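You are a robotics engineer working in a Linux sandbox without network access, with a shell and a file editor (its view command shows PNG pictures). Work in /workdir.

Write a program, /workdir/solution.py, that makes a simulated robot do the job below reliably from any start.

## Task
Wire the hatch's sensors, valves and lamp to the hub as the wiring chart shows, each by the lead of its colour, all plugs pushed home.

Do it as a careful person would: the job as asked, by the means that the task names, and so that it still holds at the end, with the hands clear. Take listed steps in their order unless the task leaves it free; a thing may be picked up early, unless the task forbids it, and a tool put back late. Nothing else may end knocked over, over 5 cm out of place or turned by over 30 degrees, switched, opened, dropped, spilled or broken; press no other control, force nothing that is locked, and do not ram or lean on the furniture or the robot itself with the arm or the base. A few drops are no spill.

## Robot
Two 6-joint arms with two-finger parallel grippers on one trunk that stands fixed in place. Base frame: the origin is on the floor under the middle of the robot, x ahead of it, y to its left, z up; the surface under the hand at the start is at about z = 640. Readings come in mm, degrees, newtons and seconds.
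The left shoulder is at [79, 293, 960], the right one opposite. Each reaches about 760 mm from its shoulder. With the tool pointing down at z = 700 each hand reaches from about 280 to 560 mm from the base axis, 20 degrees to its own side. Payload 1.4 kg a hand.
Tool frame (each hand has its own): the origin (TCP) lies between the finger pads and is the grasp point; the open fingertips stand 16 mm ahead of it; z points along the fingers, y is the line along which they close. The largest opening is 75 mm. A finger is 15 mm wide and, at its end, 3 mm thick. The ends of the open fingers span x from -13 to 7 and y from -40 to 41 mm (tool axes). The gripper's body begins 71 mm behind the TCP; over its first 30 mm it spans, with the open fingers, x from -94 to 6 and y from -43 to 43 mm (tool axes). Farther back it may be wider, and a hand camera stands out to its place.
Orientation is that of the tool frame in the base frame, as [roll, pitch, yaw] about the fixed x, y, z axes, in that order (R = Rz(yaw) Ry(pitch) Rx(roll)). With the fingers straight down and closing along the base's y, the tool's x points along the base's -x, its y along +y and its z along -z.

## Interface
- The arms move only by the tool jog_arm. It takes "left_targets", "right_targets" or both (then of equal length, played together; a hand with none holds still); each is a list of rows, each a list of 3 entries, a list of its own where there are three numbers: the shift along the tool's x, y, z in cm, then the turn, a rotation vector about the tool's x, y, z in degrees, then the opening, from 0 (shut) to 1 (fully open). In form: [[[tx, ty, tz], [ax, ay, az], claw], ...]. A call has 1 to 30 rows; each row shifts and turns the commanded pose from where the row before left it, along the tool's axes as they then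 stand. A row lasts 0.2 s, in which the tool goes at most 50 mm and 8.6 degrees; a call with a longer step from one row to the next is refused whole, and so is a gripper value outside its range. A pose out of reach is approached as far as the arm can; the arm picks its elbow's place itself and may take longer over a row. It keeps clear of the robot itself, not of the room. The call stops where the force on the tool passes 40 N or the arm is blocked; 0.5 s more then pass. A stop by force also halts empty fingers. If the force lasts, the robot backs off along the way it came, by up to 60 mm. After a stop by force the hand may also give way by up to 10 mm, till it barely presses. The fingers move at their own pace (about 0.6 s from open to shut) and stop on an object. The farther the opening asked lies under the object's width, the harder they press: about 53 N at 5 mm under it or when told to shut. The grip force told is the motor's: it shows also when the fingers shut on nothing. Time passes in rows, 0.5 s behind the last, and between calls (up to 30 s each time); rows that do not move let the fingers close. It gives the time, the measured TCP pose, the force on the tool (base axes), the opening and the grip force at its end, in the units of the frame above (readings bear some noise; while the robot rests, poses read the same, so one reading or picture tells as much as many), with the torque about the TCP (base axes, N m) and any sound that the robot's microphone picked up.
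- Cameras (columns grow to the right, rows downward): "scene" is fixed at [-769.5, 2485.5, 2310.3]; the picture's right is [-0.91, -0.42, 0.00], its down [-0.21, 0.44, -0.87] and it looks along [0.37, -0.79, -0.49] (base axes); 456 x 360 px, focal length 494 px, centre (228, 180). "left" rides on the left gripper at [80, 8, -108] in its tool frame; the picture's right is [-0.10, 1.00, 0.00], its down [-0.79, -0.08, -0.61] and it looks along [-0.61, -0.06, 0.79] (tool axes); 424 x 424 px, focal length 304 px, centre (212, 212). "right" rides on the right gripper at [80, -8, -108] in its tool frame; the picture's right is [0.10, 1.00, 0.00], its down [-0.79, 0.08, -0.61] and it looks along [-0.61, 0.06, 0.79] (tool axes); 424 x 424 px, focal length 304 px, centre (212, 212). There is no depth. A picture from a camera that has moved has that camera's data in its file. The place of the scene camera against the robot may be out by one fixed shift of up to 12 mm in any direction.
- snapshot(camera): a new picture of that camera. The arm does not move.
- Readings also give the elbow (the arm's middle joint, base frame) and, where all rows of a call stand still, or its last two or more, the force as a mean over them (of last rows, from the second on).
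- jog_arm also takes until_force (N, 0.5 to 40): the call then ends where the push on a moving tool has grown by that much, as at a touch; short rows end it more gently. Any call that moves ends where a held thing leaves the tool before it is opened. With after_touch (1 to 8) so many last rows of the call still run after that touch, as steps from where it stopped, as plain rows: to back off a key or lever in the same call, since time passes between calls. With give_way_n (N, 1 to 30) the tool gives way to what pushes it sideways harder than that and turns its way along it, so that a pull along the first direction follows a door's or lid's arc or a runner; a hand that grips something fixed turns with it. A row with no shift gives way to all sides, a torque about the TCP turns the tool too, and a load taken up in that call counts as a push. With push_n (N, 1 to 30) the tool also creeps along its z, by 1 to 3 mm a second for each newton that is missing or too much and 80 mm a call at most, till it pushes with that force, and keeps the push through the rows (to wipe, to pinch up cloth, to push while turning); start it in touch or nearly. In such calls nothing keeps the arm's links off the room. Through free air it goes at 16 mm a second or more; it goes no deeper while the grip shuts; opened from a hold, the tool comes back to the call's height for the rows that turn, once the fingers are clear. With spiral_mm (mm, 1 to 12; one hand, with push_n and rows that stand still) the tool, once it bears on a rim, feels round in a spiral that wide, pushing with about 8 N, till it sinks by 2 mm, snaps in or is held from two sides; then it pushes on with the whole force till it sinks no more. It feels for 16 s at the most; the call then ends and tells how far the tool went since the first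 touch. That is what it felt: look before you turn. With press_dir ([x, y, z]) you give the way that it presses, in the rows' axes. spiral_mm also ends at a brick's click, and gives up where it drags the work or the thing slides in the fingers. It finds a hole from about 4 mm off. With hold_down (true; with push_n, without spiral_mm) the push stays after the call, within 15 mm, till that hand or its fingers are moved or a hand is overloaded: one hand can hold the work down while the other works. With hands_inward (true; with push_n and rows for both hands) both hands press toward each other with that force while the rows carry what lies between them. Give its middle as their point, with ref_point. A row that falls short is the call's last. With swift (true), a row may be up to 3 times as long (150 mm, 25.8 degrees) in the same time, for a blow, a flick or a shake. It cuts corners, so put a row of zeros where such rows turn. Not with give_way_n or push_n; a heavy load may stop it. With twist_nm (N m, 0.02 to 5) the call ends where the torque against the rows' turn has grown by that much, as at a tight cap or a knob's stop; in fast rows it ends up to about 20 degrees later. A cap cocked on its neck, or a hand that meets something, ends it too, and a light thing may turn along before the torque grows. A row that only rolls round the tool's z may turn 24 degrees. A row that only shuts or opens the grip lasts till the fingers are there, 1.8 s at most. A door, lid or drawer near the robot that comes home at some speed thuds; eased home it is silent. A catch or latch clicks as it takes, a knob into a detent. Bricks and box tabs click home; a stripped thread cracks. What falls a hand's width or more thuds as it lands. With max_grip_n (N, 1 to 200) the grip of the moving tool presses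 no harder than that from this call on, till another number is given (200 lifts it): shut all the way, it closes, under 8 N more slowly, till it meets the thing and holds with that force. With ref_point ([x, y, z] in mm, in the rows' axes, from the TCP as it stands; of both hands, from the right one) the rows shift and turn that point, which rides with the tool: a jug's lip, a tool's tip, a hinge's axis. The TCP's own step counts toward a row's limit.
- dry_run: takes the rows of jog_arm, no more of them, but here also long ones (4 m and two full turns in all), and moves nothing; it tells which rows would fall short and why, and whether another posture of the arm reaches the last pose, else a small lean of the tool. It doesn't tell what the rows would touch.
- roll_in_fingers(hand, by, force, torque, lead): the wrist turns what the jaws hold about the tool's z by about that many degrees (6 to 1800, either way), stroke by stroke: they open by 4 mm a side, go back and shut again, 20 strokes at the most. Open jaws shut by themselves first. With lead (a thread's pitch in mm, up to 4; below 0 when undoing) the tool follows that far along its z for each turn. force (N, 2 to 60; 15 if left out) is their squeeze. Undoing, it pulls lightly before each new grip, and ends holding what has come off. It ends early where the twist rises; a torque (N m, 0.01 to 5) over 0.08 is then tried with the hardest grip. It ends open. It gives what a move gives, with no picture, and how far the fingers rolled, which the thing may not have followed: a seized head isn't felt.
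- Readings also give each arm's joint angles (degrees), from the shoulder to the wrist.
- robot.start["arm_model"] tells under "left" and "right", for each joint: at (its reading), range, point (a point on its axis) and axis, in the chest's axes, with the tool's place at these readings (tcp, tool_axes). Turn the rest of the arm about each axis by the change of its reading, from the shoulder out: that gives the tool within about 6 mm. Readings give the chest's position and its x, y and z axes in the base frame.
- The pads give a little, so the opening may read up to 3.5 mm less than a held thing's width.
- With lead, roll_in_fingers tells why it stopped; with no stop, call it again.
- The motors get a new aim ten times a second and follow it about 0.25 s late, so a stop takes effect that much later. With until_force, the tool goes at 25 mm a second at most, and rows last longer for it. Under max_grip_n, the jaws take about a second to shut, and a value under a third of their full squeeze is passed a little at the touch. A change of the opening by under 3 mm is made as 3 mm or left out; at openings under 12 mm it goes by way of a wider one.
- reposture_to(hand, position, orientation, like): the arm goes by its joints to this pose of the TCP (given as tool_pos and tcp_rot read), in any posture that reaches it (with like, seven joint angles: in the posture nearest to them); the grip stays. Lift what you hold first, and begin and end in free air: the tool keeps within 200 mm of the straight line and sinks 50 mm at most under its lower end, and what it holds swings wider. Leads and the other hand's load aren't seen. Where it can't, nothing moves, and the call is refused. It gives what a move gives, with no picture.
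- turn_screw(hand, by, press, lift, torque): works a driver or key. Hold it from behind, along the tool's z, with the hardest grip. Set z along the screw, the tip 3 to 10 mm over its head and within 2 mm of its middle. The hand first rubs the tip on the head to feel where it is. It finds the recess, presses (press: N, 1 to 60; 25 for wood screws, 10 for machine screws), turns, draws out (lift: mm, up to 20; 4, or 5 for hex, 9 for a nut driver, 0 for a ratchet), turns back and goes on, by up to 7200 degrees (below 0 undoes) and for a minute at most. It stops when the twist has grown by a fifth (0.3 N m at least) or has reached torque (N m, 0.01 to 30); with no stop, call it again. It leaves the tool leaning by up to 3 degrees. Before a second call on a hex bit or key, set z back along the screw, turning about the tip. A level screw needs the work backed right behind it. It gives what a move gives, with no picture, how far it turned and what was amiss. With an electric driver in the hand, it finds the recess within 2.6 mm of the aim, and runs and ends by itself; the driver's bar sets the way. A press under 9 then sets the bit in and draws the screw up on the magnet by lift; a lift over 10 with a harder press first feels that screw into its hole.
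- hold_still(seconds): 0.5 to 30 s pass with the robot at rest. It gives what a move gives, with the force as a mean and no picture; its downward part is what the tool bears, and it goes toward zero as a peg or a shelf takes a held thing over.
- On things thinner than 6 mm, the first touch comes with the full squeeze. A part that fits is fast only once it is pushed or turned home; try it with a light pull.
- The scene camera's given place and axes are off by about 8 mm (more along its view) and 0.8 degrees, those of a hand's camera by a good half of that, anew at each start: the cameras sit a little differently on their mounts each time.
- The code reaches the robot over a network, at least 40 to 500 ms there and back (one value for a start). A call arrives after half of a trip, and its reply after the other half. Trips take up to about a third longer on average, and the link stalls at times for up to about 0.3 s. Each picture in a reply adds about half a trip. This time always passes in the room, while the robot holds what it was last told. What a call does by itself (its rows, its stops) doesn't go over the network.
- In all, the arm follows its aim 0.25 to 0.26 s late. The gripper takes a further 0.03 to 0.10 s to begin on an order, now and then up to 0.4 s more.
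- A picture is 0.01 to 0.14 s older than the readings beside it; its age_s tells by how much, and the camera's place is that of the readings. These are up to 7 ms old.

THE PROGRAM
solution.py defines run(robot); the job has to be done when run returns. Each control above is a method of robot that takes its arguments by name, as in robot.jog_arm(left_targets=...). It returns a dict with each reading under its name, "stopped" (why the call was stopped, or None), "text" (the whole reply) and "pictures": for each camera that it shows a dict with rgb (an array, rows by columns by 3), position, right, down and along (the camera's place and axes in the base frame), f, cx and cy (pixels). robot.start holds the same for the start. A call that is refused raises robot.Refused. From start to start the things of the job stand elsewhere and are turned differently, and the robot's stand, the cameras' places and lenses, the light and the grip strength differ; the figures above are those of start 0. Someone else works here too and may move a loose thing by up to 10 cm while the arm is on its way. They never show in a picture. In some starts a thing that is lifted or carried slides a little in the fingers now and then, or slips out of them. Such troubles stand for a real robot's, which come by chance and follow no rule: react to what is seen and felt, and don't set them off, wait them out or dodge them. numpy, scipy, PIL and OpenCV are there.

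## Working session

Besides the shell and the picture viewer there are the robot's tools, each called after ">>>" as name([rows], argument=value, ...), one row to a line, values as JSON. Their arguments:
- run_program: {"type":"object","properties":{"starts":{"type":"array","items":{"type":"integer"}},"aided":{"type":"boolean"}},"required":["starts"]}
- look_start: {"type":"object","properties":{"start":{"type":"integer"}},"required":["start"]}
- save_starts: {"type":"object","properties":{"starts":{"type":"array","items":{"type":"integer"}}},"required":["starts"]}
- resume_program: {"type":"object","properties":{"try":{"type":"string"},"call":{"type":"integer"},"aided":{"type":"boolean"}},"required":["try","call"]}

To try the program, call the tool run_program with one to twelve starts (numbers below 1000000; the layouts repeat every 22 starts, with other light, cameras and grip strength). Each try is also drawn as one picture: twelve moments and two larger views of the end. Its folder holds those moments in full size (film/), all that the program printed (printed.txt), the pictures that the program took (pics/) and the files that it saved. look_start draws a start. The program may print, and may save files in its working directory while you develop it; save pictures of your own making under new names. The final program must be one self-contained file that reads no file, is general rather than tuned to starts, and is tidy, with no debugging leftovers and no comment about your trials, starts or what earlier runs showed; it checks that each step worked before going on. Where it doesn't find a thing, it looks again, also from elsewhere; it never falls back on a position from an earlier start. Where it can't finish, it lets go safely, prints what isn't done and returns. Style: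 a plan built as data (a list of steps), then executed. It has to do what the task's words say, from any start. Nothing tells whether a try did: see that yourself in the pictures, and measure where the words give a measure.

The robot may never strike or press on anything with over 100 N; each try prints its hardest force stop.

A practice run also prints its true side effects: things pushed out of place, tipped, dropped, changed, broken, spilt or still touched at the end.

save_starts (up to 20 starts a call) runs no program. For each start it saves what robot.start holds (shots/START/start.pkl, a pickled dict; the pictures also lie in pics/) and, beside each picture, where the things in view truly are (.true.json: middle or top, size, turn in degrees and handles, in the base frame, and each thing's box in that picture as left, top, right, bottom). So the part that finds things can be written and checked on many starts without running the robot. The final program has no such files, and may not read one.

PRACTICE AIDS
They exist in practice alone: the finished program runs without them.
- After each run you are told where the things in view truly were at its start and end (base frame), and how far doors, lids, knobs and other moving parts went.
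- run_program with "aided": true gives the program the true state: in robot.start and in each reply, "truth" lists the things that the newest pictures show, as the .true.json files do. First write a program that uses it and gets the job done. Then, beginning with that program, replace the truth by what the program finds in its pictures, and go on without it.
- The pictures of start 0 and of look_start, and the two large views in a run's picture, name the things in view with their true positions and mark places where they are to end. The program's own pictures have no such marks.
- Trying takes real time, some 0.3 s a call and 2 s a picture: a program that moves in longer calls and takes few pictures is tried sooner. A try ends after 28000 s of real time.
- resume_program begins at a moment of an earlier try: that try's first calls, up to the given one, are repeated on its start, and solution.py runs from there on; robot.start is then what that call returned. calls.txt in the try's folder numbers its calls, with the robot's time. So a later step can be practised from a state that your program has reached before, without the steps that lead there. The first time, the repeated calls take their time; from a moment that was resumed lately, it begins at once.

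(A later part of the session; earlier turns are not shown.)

```bash
cd /workdir && ls && cat build.sh && wc -l src/* && cat src/a_head.py src/b_vision.py
```

```text
__pycache__
build.sh
dev
pics
runs
shots
solution.py
src
src_010
src_011
src_012
start0
#!/bin/sh
# usage: build.sh last_part
cd /workdir; cat src/a_head.py src/b_vision.py src/c_arm.py "$@" > solution.py; python -m py_compile solution.py
  169 src/a_head.py
  489 src/b_vision.py
  347 src/c_arm.py
  459 src/d_job.py
   43 src/e_run.py
   27 src/x_body.py
   33 src/x_fric.py
   94 src/x_test1.py
   30 src/x_trouble.py
 1691 total
"""Wire the hatch's sensors, valves and lamp to the hub as the wiring chart shows.

All work is done in the plate frame: origin in the middle of the plate's top, x towards the row of
devices, y to the left, z up; millimetres and degrees. The arms' readings are too rough for the job,
so every picture is matched to a model of the plate, which tells where the hand truly is and
calibrates the arm. A plug's frame lies in the tip of its pin, with x pointing the way it goes in.
"""
import copy
import itertools
from collections import namedtuple

import cv2
import numpy as np
from numpy.linalg import inv, norm
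from scipy.ndimage import gaussian_filter1d
from scipy.optimize import linear_sum_assignment
from scipy.spatial.transform import Rotation

# ---------------------------------------------------------------- what the parts are like

PLATE_HALF = np.array([169.8, 335.0])
PLATE_HEIGHT, PLATE_THICKNESS = 648.0, 8.0
PLATE_COLOUR = (186, 167, 123)
RING_X, FACE_X, HOME_X, BACK_X = 105.1, 106.4, 114.0, 158.3
SOCKET_Z, RING_OUTER, RING_INNER = 33.5, 9.7, 4.9
DEVICES = {"door sensor": 285.0, "rack sensor": 220.0, "gate sensor": 155.0,
           "bolt valve": -155.0, "gate valve": -220.0, "signal lamp": -285.0}
PORTS = {f"hub port {n}": 34.0 * (3.5 - n) for n in range(1, 7)}
SOCKETS = {**DEVICES, **PORTS}
DEVICE_HALF, DEVICE_TOP, HUB_HALF, HUB_TOP, LAMP_TOP = 24.4, 56.7, 107.4, 68.7, 86.0

# Lengths along a plug, from the tip of its pin.
PIN_END, COLLAR_END, BODY_END, BOOT_END = 8.0, 17.1, 38.5, 50.0
BODY_MIDDLE = (COLLAR_END + BODY_END) / 2
PLUG_RADIUS, BOOT_RADII = 6.2, (3.6, 2.4)
CABLE_LENGTH, CABLE_RADIUS = 450.0, 2.0

# Colours as multiples of the plate's colour.
COLOURS = {"yellow": (1.22, 1.18, 0.37), "orange": (1.21, 0.70, 0.37), "red": (0.95, 0.33, 0.34),
           "purple": (0.70, 0.46, 1.20), "blue": (0.35, 0.57, 1.26), "green": (0.33, 0.76, 0.53)}
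METAL_COLOUR = (0.85, 0.92, 1.12)

# A finger's outline in the tool frame, y counted from its pad: front edge, tip, back edge.
FINGER = np.array([[-46.89, 1.89, -32.94], [-9.11, -0.13, 12.14], [3.38, 0.35, 14.95],
                   [4.73, 2.67, 14.28], [5.10, 7.42, -13.17], [9.27, 21.60, -57.39]])
# The robot's platform in the base frame, and the balls round the wrist and the left hand (x, y, z, radius in
# the tool frame) that the robot keeps off it.
PLATFORM_FRONT, PLATFORM_Z, PLATFORM_HALF = 148.0, 825.5, 23.5
WRIST_RADIUS = 64.0
HAND_BALLS = np.array([[84, 9, -121, 34], [-7, -5, 10, 57], [-4, -51, -52, 31],
                       [-78, -38, -61, 45], [-44, 0, -176, 46], [-42, 17, -39, 74]])
FULL_OPENING, PICK_OPENING = 75.0, 26.0
GRIPPED_OPENINGS = (8.5, 13.0)
TRAVEL_Z = 115.0
MOST_ROWS, MOST_ATTEMPTS = 30, 14


import os, time, pickle, traceback  #D
DBG = []  #D
np.set_printoptions(precision=1, suppress=True, linewidth=250, floatmode="fixed")  #D
T0 = time.time()  #D
def note(*a):  #D
    with open("log.txt", "a") as f: print("%4.0f" % (time.time() - T0), *["%.2f" % x if isinstance(x, (float, np.floating)) else "[" + " ".join("%.1f" % v for v in x.ravel()) + "]" if isinstance(x, np.ndarray) else x for x in a], file=f)  #D
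def show(picture, *items):  #D
    a = getattr(picture, "canvas", None)  #D
    if a is None: a = picture.canvas = cv2.resize(np.ascontiguousarray((picture.rgb * PLATE_COLOUR).clip(0, 255).astype(np.uint8)[::-1, ::-1, ::-1]), None, fx=2, fy=2, interpolation=cv2.INTER_CUBIC)  #D
    for uv, col in items:  #D
        for u in uv:  #D
            if np.all(np.abs(u) < 2000): cv2.circle(a, tuple(int(x) for x in np.round(((424 - u) * 2 - 0.5) * 16)), 12, col, -1, cv2.LINE_AA, 4)  #D
    os.makedirs("ov", exist_ok=True); cv2.imwrite("ov/%03d.jpg" % picture.number, a, [1, 92])  #D
def show_plug(picture, colour, pose):  #D
    v = picture.view @ pose; show(picture, (picture.project(v, plug_outline(inv(v)[:3, 3], colour).points), (255, 255, 0)))  #D
def eul(T): return np.r_[T[:3, 3], Rotation.from_matrix(T[:3, :3]).as_euler("xyz", degrees=True)]  #D
COUNT = [0, 0]  #D
class Trouble(Exception):
    """A step did not work out."""


# ---------------------------------------------------------------- geometry

def unit(v):
    return v / np.maximum(norm(v, axis=-1, keepdims=True), 1e-9)


def twist(d):
    """The pose(s) for shift and rotation vector d = (x, y, z, rx, ry, rz)."""
    d = np.asarray(d, float)
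    pose = np.zeros(d.shape[:-1] + (4, 4))
    turn = Rotation.from_rotvec(d[..., 3:].reshape(-1, 3), degrees=True).as_matrix()
    pose[..., :3, :3] = turn.reshape(d.shape[:-1] + (3, 3))
    pose[..., :3, 3] = d[..., :3]
    pose[..., 3, 3] = 1
    return pose


def untwist(pose):
    turn = Rotation.from_matrix(pose[..., :3, :3].reshape(-1, 3, 3)).as_rotvec(degrees=True)
    return np.concatenate([pose[..., :3, 3], turn.reshape(pose.shape[:-2] + (3,))], axis=-1)


def frame(x=0.0, y=0.0, z=0.0, roll=0.0, pitch=0.0, yaw=0.0):
    pose = np.eye(4)
    pose[:3, :3] = Rotation.from_euler("xyz", [roll, pitch, yaw], degrees=True).as_matrix()
    pose[:3, 3] = x, y, z
    return pose


def frame_of_axes(position, axes):
    pose = frame(*position)
    pose[:3, :3] = Rotation.from_matrix(np.transpose(axes)).as_matrix()
    return pose


def hand_at(x, y, z, yaw=0.0, tilt=0.0):
    """A tool pose whose fingers point down, then are swung forward by tilt and round by yaw."""
    return frame(x, y, z, pitch=180 - tilt, yaw=yaw)


def carry(pose, points):
    """Points (n, 3) taken through one pose or a stack of poses."""
    return np.asarray(points) @ np.swapaxes(pose[..., :3, :3], -1, -2) + pose[..., None, :3, 3]


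def spread(*sigmas):
    return np.diag(np.square(sigmas).astype(float))


def ground(points):
    """The height of the plate, or of the bench round it, under these points."""
    return -PLATE_THICKNESS * np.any(np.abs(points[..., :2]) > PLATE_HALF, axis=-1)


def socket_pose(name):
    """The pose of a plug that is home in this socket."""
    return frame(HOME_X, SOCKETS[name], SOCKET_Z)


def middle(plug):
    """The middle of a plug's body."""
    return plug[:3, 3] - plug[:3, 0] * BODY_MIDDLE


def plug_doubt(*sigmas):
    """The covariance of a plug's pose, from the spread of the middle of its body."""
    lever = np.eye(6)
    lever[1, 5], lever[2, 4] = np.radians([1, -1]) * BODY_MIDDLE
    return lever @ spread(*sigmas) @ lever.T


def raised(pose, height):
    return frame(z=height) @ pose


def aloft(hand):
    return raised(hand, max(TRAVEL_Z - hand[2, 3], 0))


GRIP_SPOT = frame(x=-30)
# How a plug lies when its cable runs over other leads and holds its tail up.
PROPPED = frame(x=-PIN_END, pitch=9) @ frame(x=PIN_END)
# The tool's pose against the grip spot: leaning back for plugging in, upright for only shifting a plug.
LEANING, UPRIGHT = hand_at(-5, 0, 9.7, tilt=30), hand_at(-3.3, 0, 9.5)
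# All holds that will do for shifting a plug, with their costs. Leaning sideways gets the wrist off the platform.
SHIFTING_HOLDS = [(0, LEANING)] + [(abs(roll), frame(roll=roll, yaw=yaw) @ raised(UPRIGHT, abs(roll) / 4))
                                   for yaw in (0, 180) for roll in (0, -6, 6, -12, 12)]


def hand_for(plug, hold=LEANING, turn=0):
    return plug @ GRIP_SPOT @ frame(yaw=turn) @ hold
# ---------------------------------------------------------------- pictures and outlines

CHANNELS = {name: 2 * unit(np.subtract(colour, np.mean(colour))) for name, colour in COLOURS.items()}
CHANNELS["light"] = np.array([0.35, 0.55, 0.10])


def tint(rgb):
    """A colour without its brightness."""
    logs = np.log(np.add(rgb, 0.05))
    return logs - logs.mean(-1, keepdims=True)


class Picture:
    """A hand camera's picture, with colours scaled so that the plate is white."""

    def __init__(self, shot, plate_colour):
        self.rgb = np.asarray(shot["rgb"], np.float32) / np.float32(plate_colour)
        self.focal = shot["f"]
        self.centre = np.array([shot["cx"], shot["cy"]])
        self.size = np.array(self.rgb.shape[1::-1])
        self.free = np.ones(self.rgb.shape[:2], np.uint8)
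        self.view = None
        self.slopes, self.likenesses = {}, {}

    def channel(self, name):
        return self.rgb @ np.float32(CHANNELS[name])

    def likeness(self, name):
        """How much (0 to 1) each pixel has the colour of a lead, or that of metal."""
        if name not in self.likenesses:
            tints = tint(cv2.GaussianBlur(self.rgb, (0, 0), 0.7))
            if name == "metal":
                amount = 1 - norm(tints - tint(METAL_COLOUR), axis=2) / norm(tint(METAL_COLOUR))
            else:
                nearest = (tints @ unit(tint(list(COLOURS.values()))).T).argmax(2) == list(COLOURS).index(name)
                amount = nearest * (tints @ tint(COLOURS[name])) / norm(tint(COLOURS[name])) ** 2
            self.likenesses[name] = np.float32(np.clip((amount - 0.25) / 0.35, 0, 1) * self.free)
        return self.likenesses[name]

    def slope(self, name, blur):
        """The direction in which a channel falls, of length 1 at clear edges, with a rim of zeros."""
        if (name, blur) not in self.slopes:
            slope = -blur * np.dstack(np.gradient(cv2.GaussianBlur(self.channel(name), (0, 0), blur))[::-1])
            slope *= self.free[..., None] / np.sqrt((slope ** 2).sum(2, keepdims=True) + 0.05 ** 2)
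            self.slopes[name, blur] = np.pad(slope, ((1, 1), (1, 1), (0, 0)))
        return self.slopes[name, blur]

    def project(self, view, points):
        """Pixels of points; view takes them to the camera's frame."""
        seen = carry(view, points)
        return seen[..., :2] / np.maximum(seen[..., 2:], 1.0) * self.focal + self.centre

    def rays(self, pixels):
        return unit(np.c_[(pixels - self.centre) / self.focal, np.ones(len(pixels))])

    def covered(self, mask):
        """A copy in which the pixels of a mask, and those next to them, count as hidden."""
        rest = copy.copy(self)
        rest.free = self.free & (cv2.dilate(mask, cv2.getStructuringElement(cv2.MORPH_ELLIPSE, (7, 7))) == 0)
        rest.slopes, rest.likenesses = {}, {}
        return rest

    def without(self, view, hulls):
        """A copy in which the convex hulls of these sets of points count as hidden."""
        mask = np.zeros_like(self.free)
        for points in hulls:
            if carry(view, points)[:, 2].min() > 1:
                cv2.fillConvexPoly(mask, cv2.convexHull(self.project(view, points).clip(-5000, 5000).astype(np.int32)), 1)
        return self.covered(mask)

    def without_other_leads(self, colour):
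        mask = np.uint8(sum(self.likeness(other) for other in COLOURS if other != colour) > 0.8)
        return self.covered(cv2.morphologyEx(mask, cv2.MORPH_OPEN, np.ones((4, 4))))

    def shows(self, pixels):
        cell = np.clip(pixels, 0, self.size - 1).astype(int)
        inside = np.all((pixels > 3) & (pixels < self.size - 3), axis=-1)
        return inside & (self.free[cell[..., 1], cell[..., 0]] > 0)


def camera_pose(shot):
    return frame_of_axes(shot["position"], [shot["right"], shot["down"], shot["along"]])


def sample(image, pixels):
    """Values of an image at a grid (rows, columns, 2) of pixels."""
    return cv2.remap(image, np.float32(pixels - 0.5), None, cv2.INTER_LINEAR, borderMode=cv2.BORDER_REPLICATE)


def peaks(image, least, apart, most):
    """Columns and rows of the highest local maxima."""
    rows, columns = np.nonzero((image >= cv2.dilate(image, np.ones((apart, apart)))) & (image > least))
    return np.c_[columns, rows][np.argsort(-image[rows, columns])[:most]]


class Outline:
    """Points on the edges of a thing, each with the edge's course and the side on which a channel falls."""

    def __init__(self):
        self.points = self.courses = self.falls = np.zeros((0, 3))
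        self.channels = np.zeros(0, str)

    def add(self, points, courses, falls, channel):
        self.points = np.r_[self.points, points]
        self.courses = np.r_[self.courses, np.broadcast_to(courses, points.shape)]
        self.falls = np.r_[self.falls, np.broadcast_to(falls, points.shape)]
        self.channels = np.r_[self.channels, [channel] * len(points)]

    def line(self, start, end, fall, count, channel="light"):
        self.add(np.linspace(start, end, 2 * count + 1)[1::2], unit(np.subtract(end, start)), fall, channel)

    def arc(self, centre, radius, spokes, falls, channel="light"):
        """Points of a circle round the x axis."""
        self.add(centre + radius * spokes, np.cross([1, 0, 0], spokes), falls, channel)

    def seen(self, picture, view):
        """Pixels of the points, and the edges' normals there."""
        pixels = picture.project(view, self.points)
        normals = unit(picture.project(view, self.points + 0.1 * self.courses) - pixels)[:, ::-1] * [1, -1]
        falls = picture.project(view, self.points + 0.1 * self.falls) - pixels
        return pixels, normals * np.sign((falls * normals).sum(1, keepdims=True))


def spokes_at(angles):
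    angles = np.radians(angles)
    return np.c_[np.zeros(len(angles)), np.cos(angles), np.sin(angles)]


def plate_outline(eye):
    outline = Outline()
    spokes = spokes_at(np.arange(0, 360, 22.5))
    for y in SOCKETS.values():
        outline.arc([RING_X, y, SOCKET_Z], RING_OUTER, spokes, spokes)
        outline.arc([RING_X, y, SOCKET_Z], RING_INNER, spokes[::2], -spokes[::2])
    dark_boxes = [(y, DEVICE_HALF, DEVICE_TOP) for name, y in DEVICES.items() if "sensor" in name]
    for y, half, top in dark_boxes + [(0, HUB_HALF, HUB_TOP)]:
        outline.line([FACE_X, y - half, 0], [FACE_X, y + half, 0], [0, 0, 1], round(half / 5))
        if eye[2] > top + 10:
            outline.line([BACK_X, y - half, top], [BACK_X, y + half, top], [0, 0, -1], round(half / 5))
        for side in (1, -1):
            edge = y + side * half
            if (eye[1] - edge) * side < 0:
                outline.line([FACE_X, edge, 0], [FACE_X, edge, top], [0, -side, 0], 6)
                outline.line([FACE_X, edge, top], [BACK_X, edge, top], [0, -side, 0], 4)
    for name, y in DEVICES.items():
        if "sensor" not in name:
            outline.line([FACE_X, y - DEVICE_HALF, 0], [FACE_X, y + DEVICE_HALF, 0], [0, 0, -1], 5, "blue")
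    near, half = -PLATE_HALF[0], PLATE_HALF[1]
    outline.line([near, -half, 0], [near, half, 0], [-1, 0, 0], 30, "red")
    for side in (1, -1):
        outline.line([near, side * half, 0], [FACE_X, side * half, 0], [0, side, 0], 20, "red")
    return outline


def finger_corners(corners, opening):
    return [(corners + [0, opening / 2, 0]) * [1, side, 1] for side in (1, -1)]
< truncated lines 352-419 >
...s, outline.points[chosen]) + 1, 0, picture.size + 1).astype(int)
        agreement = np.einsum("vpk,pk->vp", slope[cells[..., 1], cells[..., 0]], normals[chosen])
        scores += (agreement * np.abs(agreement)).sum(1)
    return scores


def match(picture, outline_from, view_for, doubt):
    """Find the step (six numbers, with covariance doubt) for which view_for(step) lays an outline on the picture.

    Also gives the information that the edges hold on the step, and the share of them that was found.
    """
    def outline_at(step):
        views = view_for(step + np.r_[np.zeros((1, 6)), 0.01 * np.eye(6)])
        outline = outline_from(inv(views[0])[:3, 3])
        pixels, normals = outline.seen(picture, views[0])
        slopes = ((picture.project(views[1:], outline.points) - pixels) * normals).sum(2).T / 0.01
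        return outline, pixels, normals, slopes, picture.shows(pixels)

    step, prior = np.zeros(6), inv(doubt)
    outline, _, _, slopes, shown = outline_at(step)
    if shown.sum() < 6:
        return Match(step, np.zeros((6, 6)), 0.0, 0)
    scatter = np.percentile(np.sqrt(((slopes[shown] @ doubt) * slopes[shown]).sum(1)), 80)
    dice, parents, scale = np.random.default_rng(0), step[None], 1.3
    while scatter * scale > 1.5:
        count = int(np.clip(150 * scatter * scale, 400, 3000))
        trials = np.resize(parents, (count, 6)) + scale * dice.multivariate_normal(np.zeros(6), doubt, count)
        trials = np.r_[parents, trials]
        scores = rate_views(picture, outline, view_for(trials), np.clip(scatter * scale / 5, 1.2, 3.5))
        parents = trials[np.argsort(0.1 * ((trials @ prior) * trials).sum(1) - scores)[:8]]
        scale *= 0.4
    step = parents[0]
    for reach in (5, 3, 2, 2):
        outline, pixels, normals, slopes, shown = outline_at(step)
        offsets, clear = find_edges(picture, outline.channels, pixels, normals, reach)
        change = np.zeros(6)
        for _ in range(4):
            misfit = offsets - slopes @ change
            weights = shown * clear / (1 + (misfit / (0.3 * reach)) ** 2) / EDGE_NOISE ** 2
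            information = (slopes.T * weights) @ slopes
            change = np.linalg.solve(information + prior, (slopes.T * weights) @ offsets - prior @ step)
        step = step + change
    found = shown & (clear > 0.1) & (np.abs(misfit) < 1.2)
    return Match(step, information, found.sum() / max(shown.sum(), 6), shown.sum())


def find_rings(picture):
    """Pixels of things that look like a socket's ring, seen from above."""
    light = picture.channel("light")
    likeness = np.zeros_like(light)
    for radius, squash in itertools.product((5, 6, 7.2, 8.6, 10.4), (0.65, 0.85)):
        half = int(1.4 * radius)
        down, across = np.mgrid[-half:half + 1, -half:half + 1]
        distance = np.hypot(across, down / squash) / radius
        ring = cv2.GaussianBlur(np.float32(np.select([distance < 0.45, distance < 1], [0, 1], 0.35)), (0, 0), 0.9)
        found = cv2.matchTemplate(light, ring, cv2.TM_CCOEFF_NORMED)
        likeness = np.maximum(likeness, np.pad(found, half))
    return peaks(likeness * picture.free, 0.45, 11, 14) + 0.5


def find_plate(picture, camera):
    """The view of the plate, from pairs of rings and the camera's rough pose in the base frame; or None."""
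    rays = picture.rays(find_rings(picture)) @ camera[:3, :3].T
    rays = rays[rays[:, 2] < -0.2]
    spots = rays * (PLATE_HEIGHT + SOCKET_Z - camera[2, 3]) / rays[:, 2:]
    row = sorted(SOCKETS.values())
    outline = plate_outline(np.array([-150.0, 0, 400]))
    guesses = []
    for (right, left), (right_y, left_y) in itertools.product(itertools.permutations(spots, 2), zip(row, row[1:])):
        if abs((left - right)[0]) > 0.4 * (left - right)[1] or not 0.78 < norm(left - right) / (left_y - right_y) < 1.28:
            continue
        views = []
        for rise, pitch in itertools.product((0, -0.05, 0.05, -0.1, 0.1), (0, -3, 3, -6, 6, -9, 9)):
            between = left * (1 + rise * norm(left - right) / norm(left)) - right
            y_axis = unit(between)
            x_axis = unit(np.cross(y_axis, [0, 0, 1]))
            ring = frame_of_axes(camera[:3, 3] + right * (left_y - right_y) / norm(between),
                                 [x_axis, y_axis, np.cross(x_axis, y_axis)])
            views.append(inv(camera) @ ring @ frame(pitch=pitch) @ frame(-RING_X, -right_y, -SOCKET_Z))
        scores = rate_views(picture, outline, np.array(views), 2.0)
        guesses.append((scores.max(), views[scores.argmax()]))
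    best_score, best_view = 100.0, None
    for _, view in sorted(guesses, key=lambda guess: -guess[0])[:8]:
        def view_for(step):
            return view @ frame(x=FACE_X) @ twist(step) @ frame(x=-FACE_X)
        found = match(picture, plate_outline, view_for, spread(4, 4, 4, 2, 3, 2))
        view = view_for(found.step)
        score = rate_views(picture, plate_outline(inv(view)[:3, 3]), view[None], 1.2)[0]
        if score > best_score and found.share > 0.75:
            best_score, best_view = score, view
    return best_view


def find_shifted_plate(picture, view):
    """The view of a plate that may have slid on the bench since this view held."""
    shifts = np.array([[x, y, 0, 0, 0, yaw] for x in range(-120, 121, 5) for y in range(-120, 121, 5)
                       for yaw in np.arange(-12, 12.1, 1.5)])
    shifts = shifts[np.argsort(norm(shifts, axis=1))]
    for _ in range(2):
        views = view @ twist(shifts)
        scores = rate_views(picture, plate_outline(inv(view)[:3, 3]), views, 2.5)
        view = views[np.argmax(scores - norm(shifts, axis=1) / 50)]
    return view


def rate_plugs(picture, colour, poses):
    """How much the colours in the picture look like a plug (about 1 at best) at each of these poses."""
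    def mean(image, lengths, widths, radius=PLUG_RADIUS):
        points = [tips - length * axes + width * across + np.sqrt(max(radius ** 2 - width ** 2, 0)) * facing
                  for length in lengths for width in widths]
        pixels = picture.project(picture.view, np.stack(points, axis=1))
        return (sample(image, pixels) * picture.shows(pixels)).mean(1)

    tips, axes = poses[:, :3, 3], poses[:, :3, 0]
    across = unit(np.cross(axes, tips - inv(picture.view)[:3, 3]))
    facing = np.cross(axes, across)
    coloured, metal = picture.likeness(colour), picture.likeness("metal")
    return (0.8 * mean(coloured, (20, 24, 28, 32, 36), (-4.8, -3, 3, 4.8)) + 0.2 * mean(coloured, (42, 46, 50), (0,), 0)
            + 0.2 * mean(metal, (9, 12), (-3, 0, 3)) + 0.5 * mean(1 - coloured, (2, 6, 10, 13), (-4, 0, 4))
            + 0.5 * mean(1 - coloured, (16, 22, 28, 34, 44, 50), (-9.5, 9.5)) - 1.2)


def match_plug(picture, colour, pose, doubt):
    """A plug's pose refined from the picture, and the share of its outline that is seen there."""
    found = match(picture.without_other_leads(colour), lambda eye: plug_outline(eye, colour),
                  lambda step: picture.view @ pose @ twist(step), doubt)
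    return pose @ twist(found.step), found.share * min(found.count / 24, 1)


def plug_near(picture, colour, place, doubt):
    """The score and the pose of the likeliest plug that has its middle near this place."""
    shifts = [[x, y, 0, 0, 0, yaw] for x in range(-6, 7, 3) for y in range(-6, 7, 3) for yaw in range(-180, 180, 10)]
    poses = frame(*place) @ twist(shifts) @ frame(x=BODY_MIDDLE)
    scores = rate_plugs(picture, colour, poses)
    if scores.max() < 0.4 or place[0] > FACE_X:
        return 0.0, poses[0]
    pose, share = match_plug(picture, colour, poses[scores.argmax()], doubt)
    return share * rate_plugs(picture, colour, pose[None])[0], pose


def find_plugs(picture, colour):
    """Poses of the plugs of this colour that lie about, the likeliest first."""
    eye = inv(picture.view)
    mask = cv2.morphologyEx(np.uint8(picture.likeness(colour) > 0.5), cv2.MORPH_CLOSE, np.ones((3, 3)))
    thickness = cv2.GaussianBlur(cv2.distanceTransform(mask, cv2.DIST_L2, 5), (0, 0), 1.5)
    spots = peaks(thickness, 1.5, 11, 200)
    rays = picture.rays(spots + 0.5) @ eye[:3, :3].T
    ranges = np.zeros(len(rays))
    for _ in range(3):
        heights = ground(eye[:3, 3] + ranges[:, None] * rays) + PLUG_RADIUS
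        ranges = (heights - eye[2, 3]) / np.minimum(rays[:, 2], -0.05)
    radii = thickness[spots[:, 1], spots[:, 0]] * ranges / picture.focal
    plugs = []
    for place, ray, radius in zip(eye[:3, 3] + ranges[:, None] * rays, rays, radii):
        if 2.6 < radius < 11 and np.all(np.abs(place[:2]) < PLATE_HALF + 150):
            best = lying = plug_near(picture, colour, place, plug_doubt(2.5, 2.5, 0.05, 0.01, 0.1, 7))
            if lying[0] < 0.6 and radius > PLUG_RADIUS:
                # A plug that rests on hanging cables looks too big for one on the plate.
                perched = max((plug_near(picture, colour, place + ray * height / ray[2], plug_doubt(3, 3, 3, 0.01, 5, 7))
                               for height in (10, 20, 30, 40)), key=lambda plug: plug[0])
                best = perched if perched[0] > max(lying[0] + 0.3, 0.65) else lying
            plugs.append(best)
    plugs.sort(key=lambda plug: -plug[0])
    DBG[:] = plugs  #D
    return [pose for n, (score, pose) in enumerate(plugs)
            if score > 0.45 and all(norm(middle(pose) - middle(other)) > 12 for _, other in plugs[:n])]


def find_in_socket(picture, colour, socket):
    """The pose of the plug of this colour that sticks in a socket, however deep; or None."""
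    poses = socket_pose(socket) @ twist(np.outer(np.arange(-10, 3, 0.5), [1, 0, 0, 0, 0, 0]))
    outline = plug_outline(inv(picture.view @ poses[-1])[:3, 3], colour)
    scores = rate_views(picture, outline, picture.view @ poses, 1.2) / len(outline.points) + rate_plugs(picture, colour, poses)
    show_plug(picture, colour, poses[scores.argmax()]); note("SEATED", socket, poses[scores.argmax(), :1, 3] - HOME_X, scores.max() / 2)  #D
    return poses[scores.argmax()] if scores.max() > 0.8 else None


class CableMap:
    """Where on the plate each colour was last seen."""

    CELL = 2.0
    CELLS = np.dstack(np.meshgrid(np.arange(-PLATE_HALF[0], FACE_X, CELL), np.arange(-PLATE_HALF[1], PLATE_HALF[1], CELL),
                                  CABLE_RADIUS))
    # How high a cable hangs on its way down from a socket.
    DROOP = np.interp(CELLS[..., :1], [-70, 0, HOME_X - BOOT_END], [0, 16, SOCKET_Z - CABLE_RADIUS]) * [0, 0, 1]

    def __init__(self):
        self.layers = {colour: np.zeros(self.CELLS.shape[:2], np.float32) for colour in COLOURS}

    def update(self, picture, plugged):
        for colour, layer in self.layers.items():
            cells = self.CELLS + self.DROOP * (colour in plugged)
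            pixels = picture.project(picture.view, cells)
            shown = picture.shows(pixels) & (norm(carry(picture.view, cells), axis=2) < 420)
            shown &= np.all(np.abs(cells[..., :2]) < PLATE_HALF - 5, axis=2)
            layer[shown] = sample(picture.likeness(colour), pixels)[shown]

    def clutter(self, colour, plugs, margin=0):
        """How many square millimetres of other leads lie where the fingers close on each of these plugs."""
        width = PICK_OPENING / 2 + 3 + margin
        points = [[x, y, 0] for x in np.arange(-6 - margin, 7 + margin, self.CELL) for y in np.arange(-width, width + 1, self.CELL)]
        cells = (carry(plugs @ GRIP_SPOT, points)[..., :2] + PLATE_HALF) / self.CELL + 0.5
        return self.CELL ** 2 * sample(sum(self.layers.values()) - self.layers[colour], cells).sum(1)


# ---------------------------------------------------------------- reading the chart

# The wall behind the plate, in cells of one millimetre, as a reader sees it.
WALL = np.dstack(np.broadcast_arrays(220.0, np.arange(400, -400, -1), np.arange(440, 60, -1)[:, None]))


def rims(mask):
    return cv2.findContours(mask, cv2.RETR_EXTERNAL, cv2.CHAIN_APPROX_SIMPLE)[0]


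def word_shape(ink):
    """Ink cut to its bounds and brought to one size, as a vector of length 1. A single sign keeps its proportions."""
    left, top, width, height = cv2.boundingRect(np.uint8(ink >= 0.5 * ink.max()))
    blur = 1.0
    if width < height:
        left, width, blur = np.average(np.arange(ink.shape[1]), weights=ink.sum(0) + 1e-9) - height / 2, height, 2.8
    word = cv2.getRectSubPix(np.float32(ink), (width, height), (left + (width - 1) / 2, top + (height - 1) / 2))
    word = cv2.GaussianBlur(cv2.resize(word, (40, 14), interpolation=cv2.INTER_AREA), (0, 0), blur, sigmaY=1)
    return unit((word - word.mean()).ravel())


def printed(word):
    return word_shape(cv2.putText(np.zeros((90, 400), np.uint8), word.upper(), (30, 70), cv2.FONT_HERSHEY_SIMPLEX, 2, 255, 7))


def words_in_box(light, box, count):
    """The shapes of the one or two light words in a dark box, which is given as a rotated rectangle."""
    centre, size, angle = box
    level, half = (angle + 45) % 90 - 45, np.sort(size)[::-1] / 2 - [4, 1 + count]
    grid = np.dstack(np.meshgrid(*[np.arange(-reach, reach, 0.5) for reach in half]))
    patch = sample(light, grid @ frame(yaw=level)[:2, :2].T + centre + 0.5)
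    ink = (patch - np.percentile(patch, 15, axis=1, keepdims=True)).clip(0)
    if count == 1:
        return [word_shape(ink)]
    third = ink.shape[1] // 3
    space = third + gaussian_filter1d(ink.max(0), 2)[third:2 * third].argmin()
    return [word_shape(ink[:, :space]), word_shape(ink[:, space:])]


def read_rows(picture):
    """How well the chart's row of each colour reads as each device and as each port: two tables, 0 where unseen."""
    pixels = picture.project(picture.view, WALL)
    shown = picture.shows(pixels)
    light = sample(picture.channel("light"), pixels)
    paper = cv2.blur(cv2.dilate(light * shown, np.ones((41, 41))), (41, 41))
    dark = np.uint8(shown & (light < 0.5 * paper) & (np.ptp(sample(picture.rgb, pixels), axis=2) < 0.3 * paper))
    cv2.drawContours(dark, rims(dark), -1, 1, cv2.FILLED)
    dark = cv2.morphologyEx(cv2.morphologyEx(dark, cv2.MORPH_OPEN, np.ones((13, 5))), cv2.MORPH_CLOSE, np.ones((1, 31)))
    boxes = [cv2.minAreaRect(rim) for rim in rims(dark)]
    tables = np.zeros((2, len(COLOURS), len(DEVICES)))
    DBG[:] = light / (paper + 1e-6), dark  #D
    for row, colour in enumerate(COLOURS):
        _, cover, _, tag = cv2.minMaxLoc(cv2.blur(sample(picture.likeness(colour), pixels) * shown, (71, 21)))
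        for box in boxes:
            across, down = np.subtract(box[0], tag)
            if cover > 0.4 and 70 < abs(across) < 220 and abs(down) < 14 and 18 < min(box[1]) < 40:
                names = [name.split() for name in DEVICES] if across < 0 else [name.split()[-1:] for name in PORTS]
                words = words_in_box(light, box, len(names[0]))
                tables[int(across > 0), row] = [np.mean([shape @ printed(word) for shape, word in zip(words, name)])
                                                for name in names]
    return tables
```

```bash
cd /workdir && sed -n 178,255p src/b_vision.py
```

```text
        grazing = np.degrees(np.arccos(min(radii[0] / norm(eye[1:]), 1)))
        for spoke in spokes_at([facing - grazing, facing + grazing]):
            outline.line(start * back + radii[0] * spoke, end * back + radii[1] * spoke, spoke, count, colour)
    outline.arc(COLLAR_END * back, PLUG_RADIUS, spokes_at(facing + np.linspace(-50, 50, 10)), -back, colour)
    shoulders = facing + 180 * (eye[0] < -BODY_END) + np.array([-72, -61, -50, -40, 40, 50, 61, 72])
    outline.arc(BODY_END * back, PLUG_RADIUS - 0.4, spokes_at(shoulders), back, colour)
    return outline


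def plug_hull(pose):
    rim = PLUG_RADIUS * spokes_at(np.arange(0, 360, 30))
    return carry(pose, np.r_[rim - [PIN_END, 0, 0], rim - [BODY_END, 0, 0], rim / 2 - [BOOT_END, 0, 0]])


# ---------------------------------------------------------------- matching outlines to pictures

Match = namedtuple("Match", "step information share count")
EDGE_NOISE = 0.8


def find_edges(picture, channels, pixels, normals, reach):
    """For each point: how far along its normal the edge lies, and how clear it is (0 to 1)."""
    along = np.arange(-reach - 2, reach + 2.01, 0.5)
    profiles = np.zeros((len(pixels), len(along)))
    for name in set(channels):
        image, chosen = picture.channel(name), channels == name
        for aside in (-1, 0, 1):
            middles = pixels[chosen] + aside * normals[chosen, ::-1] * [1, -1]
            profiles[chosen] += sample(image, middles[:, None] + along[:, None] * normals[chosen, None]) / 3
    fall = -2 * gaussian_filter1d(profiles, 1.6, axis=1, order=1, mode="nearest")
    crest = (fall[:, 1:-1] >= fall[:, :-2]) & (fall[:, 1:-1] > fall[:, 2:]) & (np.abs(along[1:-1]) <= reach)
    score = crest * np.sqrt(fall[:, 1:-1].clip(0)) * np.exp(-0.5 * (along[1:-1] / reach) ** 2)
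    best = score.argmax(1) + 1
    before, top, after = (fall[np.arange(len(best)), best + k] for k in (-1, 0, 1))
    offsets = along[best] + 0.25 * np.clip((before - after) / np.minimum(before - 2 * top + after, -1e-9), -1, 1)
    return offsets, (score.max(1) > 0) * np.clip((top - 0.015) / 0.04, 0, 1)


def rate_views(picture, outline, views, blur):
    """How well the outline fits the picture under each of many similar views."""
    pixels, normals = outline.seen(picture, views[0])
    near = np.all((pixels > -60) & (pixels < picture.size + 60), axis=1)
    scores = np.zeros(len(views))
    for name in set(outline.channels[near]):
        chosen = near & (outline.channels == name)
        slope = picture.slope(name, blur)
        cells = np.clip(picture.project(views, outline.points[chosen]) + 1, 0, picture.size + 1).astype(int)
        agreement = np.einsum("vpk,pk->vp", slope[cells[..., 1], cells[..., 0]], normals[chosen])
        scores += (agreement * np.abs(agreement)).sum(1)
    return scores


def match(picture, outline_from, view_for, doubt):
    """Find the step (six numbers, with covariance doubt) for which view_for(step) lays an outline on the picture.

    Also gives the information that the edges hold on the step, and the share of them that was found.
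    """
    def outline_at(step):
        views = view_for(step + np.r_[np.zeros((1, 6)), 0.01 * np.eye(6)])
        outline = outline_from(inv(views[0])[:3, 3])
        pixels, normals = outline.seen(picture, views[0])
        slopes = ((picture.project(views[1:], outline.points) - pixels) * normals).sum(2).T / 0.01
        return outline, pixels, normals, slopes, picture.shows(pixels)

    step, prior = np.zeros(6), inv(doubt)
    outline, _, _, slopes, shown = outline_at(step)
    if shown.sum() < 6:
        return Match(step, np.zeros((6, 6)), 0.0, 0)
    scatter = np.percentile(np.sqrt(((slopes[shown] @ doubt) * slopes[shown]).sum(1)), 80)
    dice, parents, scale = np.random.default_rng(0), step[None], 1.3
    while scatter * scale > 1.5:
        count = int(np.clip(150 * scatter * scale, 400, 3000))
        trials = np.resize(parents, (count, 6)) + scale * dice.multivariate_normal(np.zeros(6), doubt, count)
        trials = np.r_[parents, trials]
        scores = rate_views(picture, outline, view_for(trials), np.clip(scatter * scale / 5, 1.2, 3.5))
        parents = trials[np.argsort(0.1 * ((trials @ prior) * trials).sum(1) - scores)[:8]]
        scale *= 0.4
    step = parents[0]
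```

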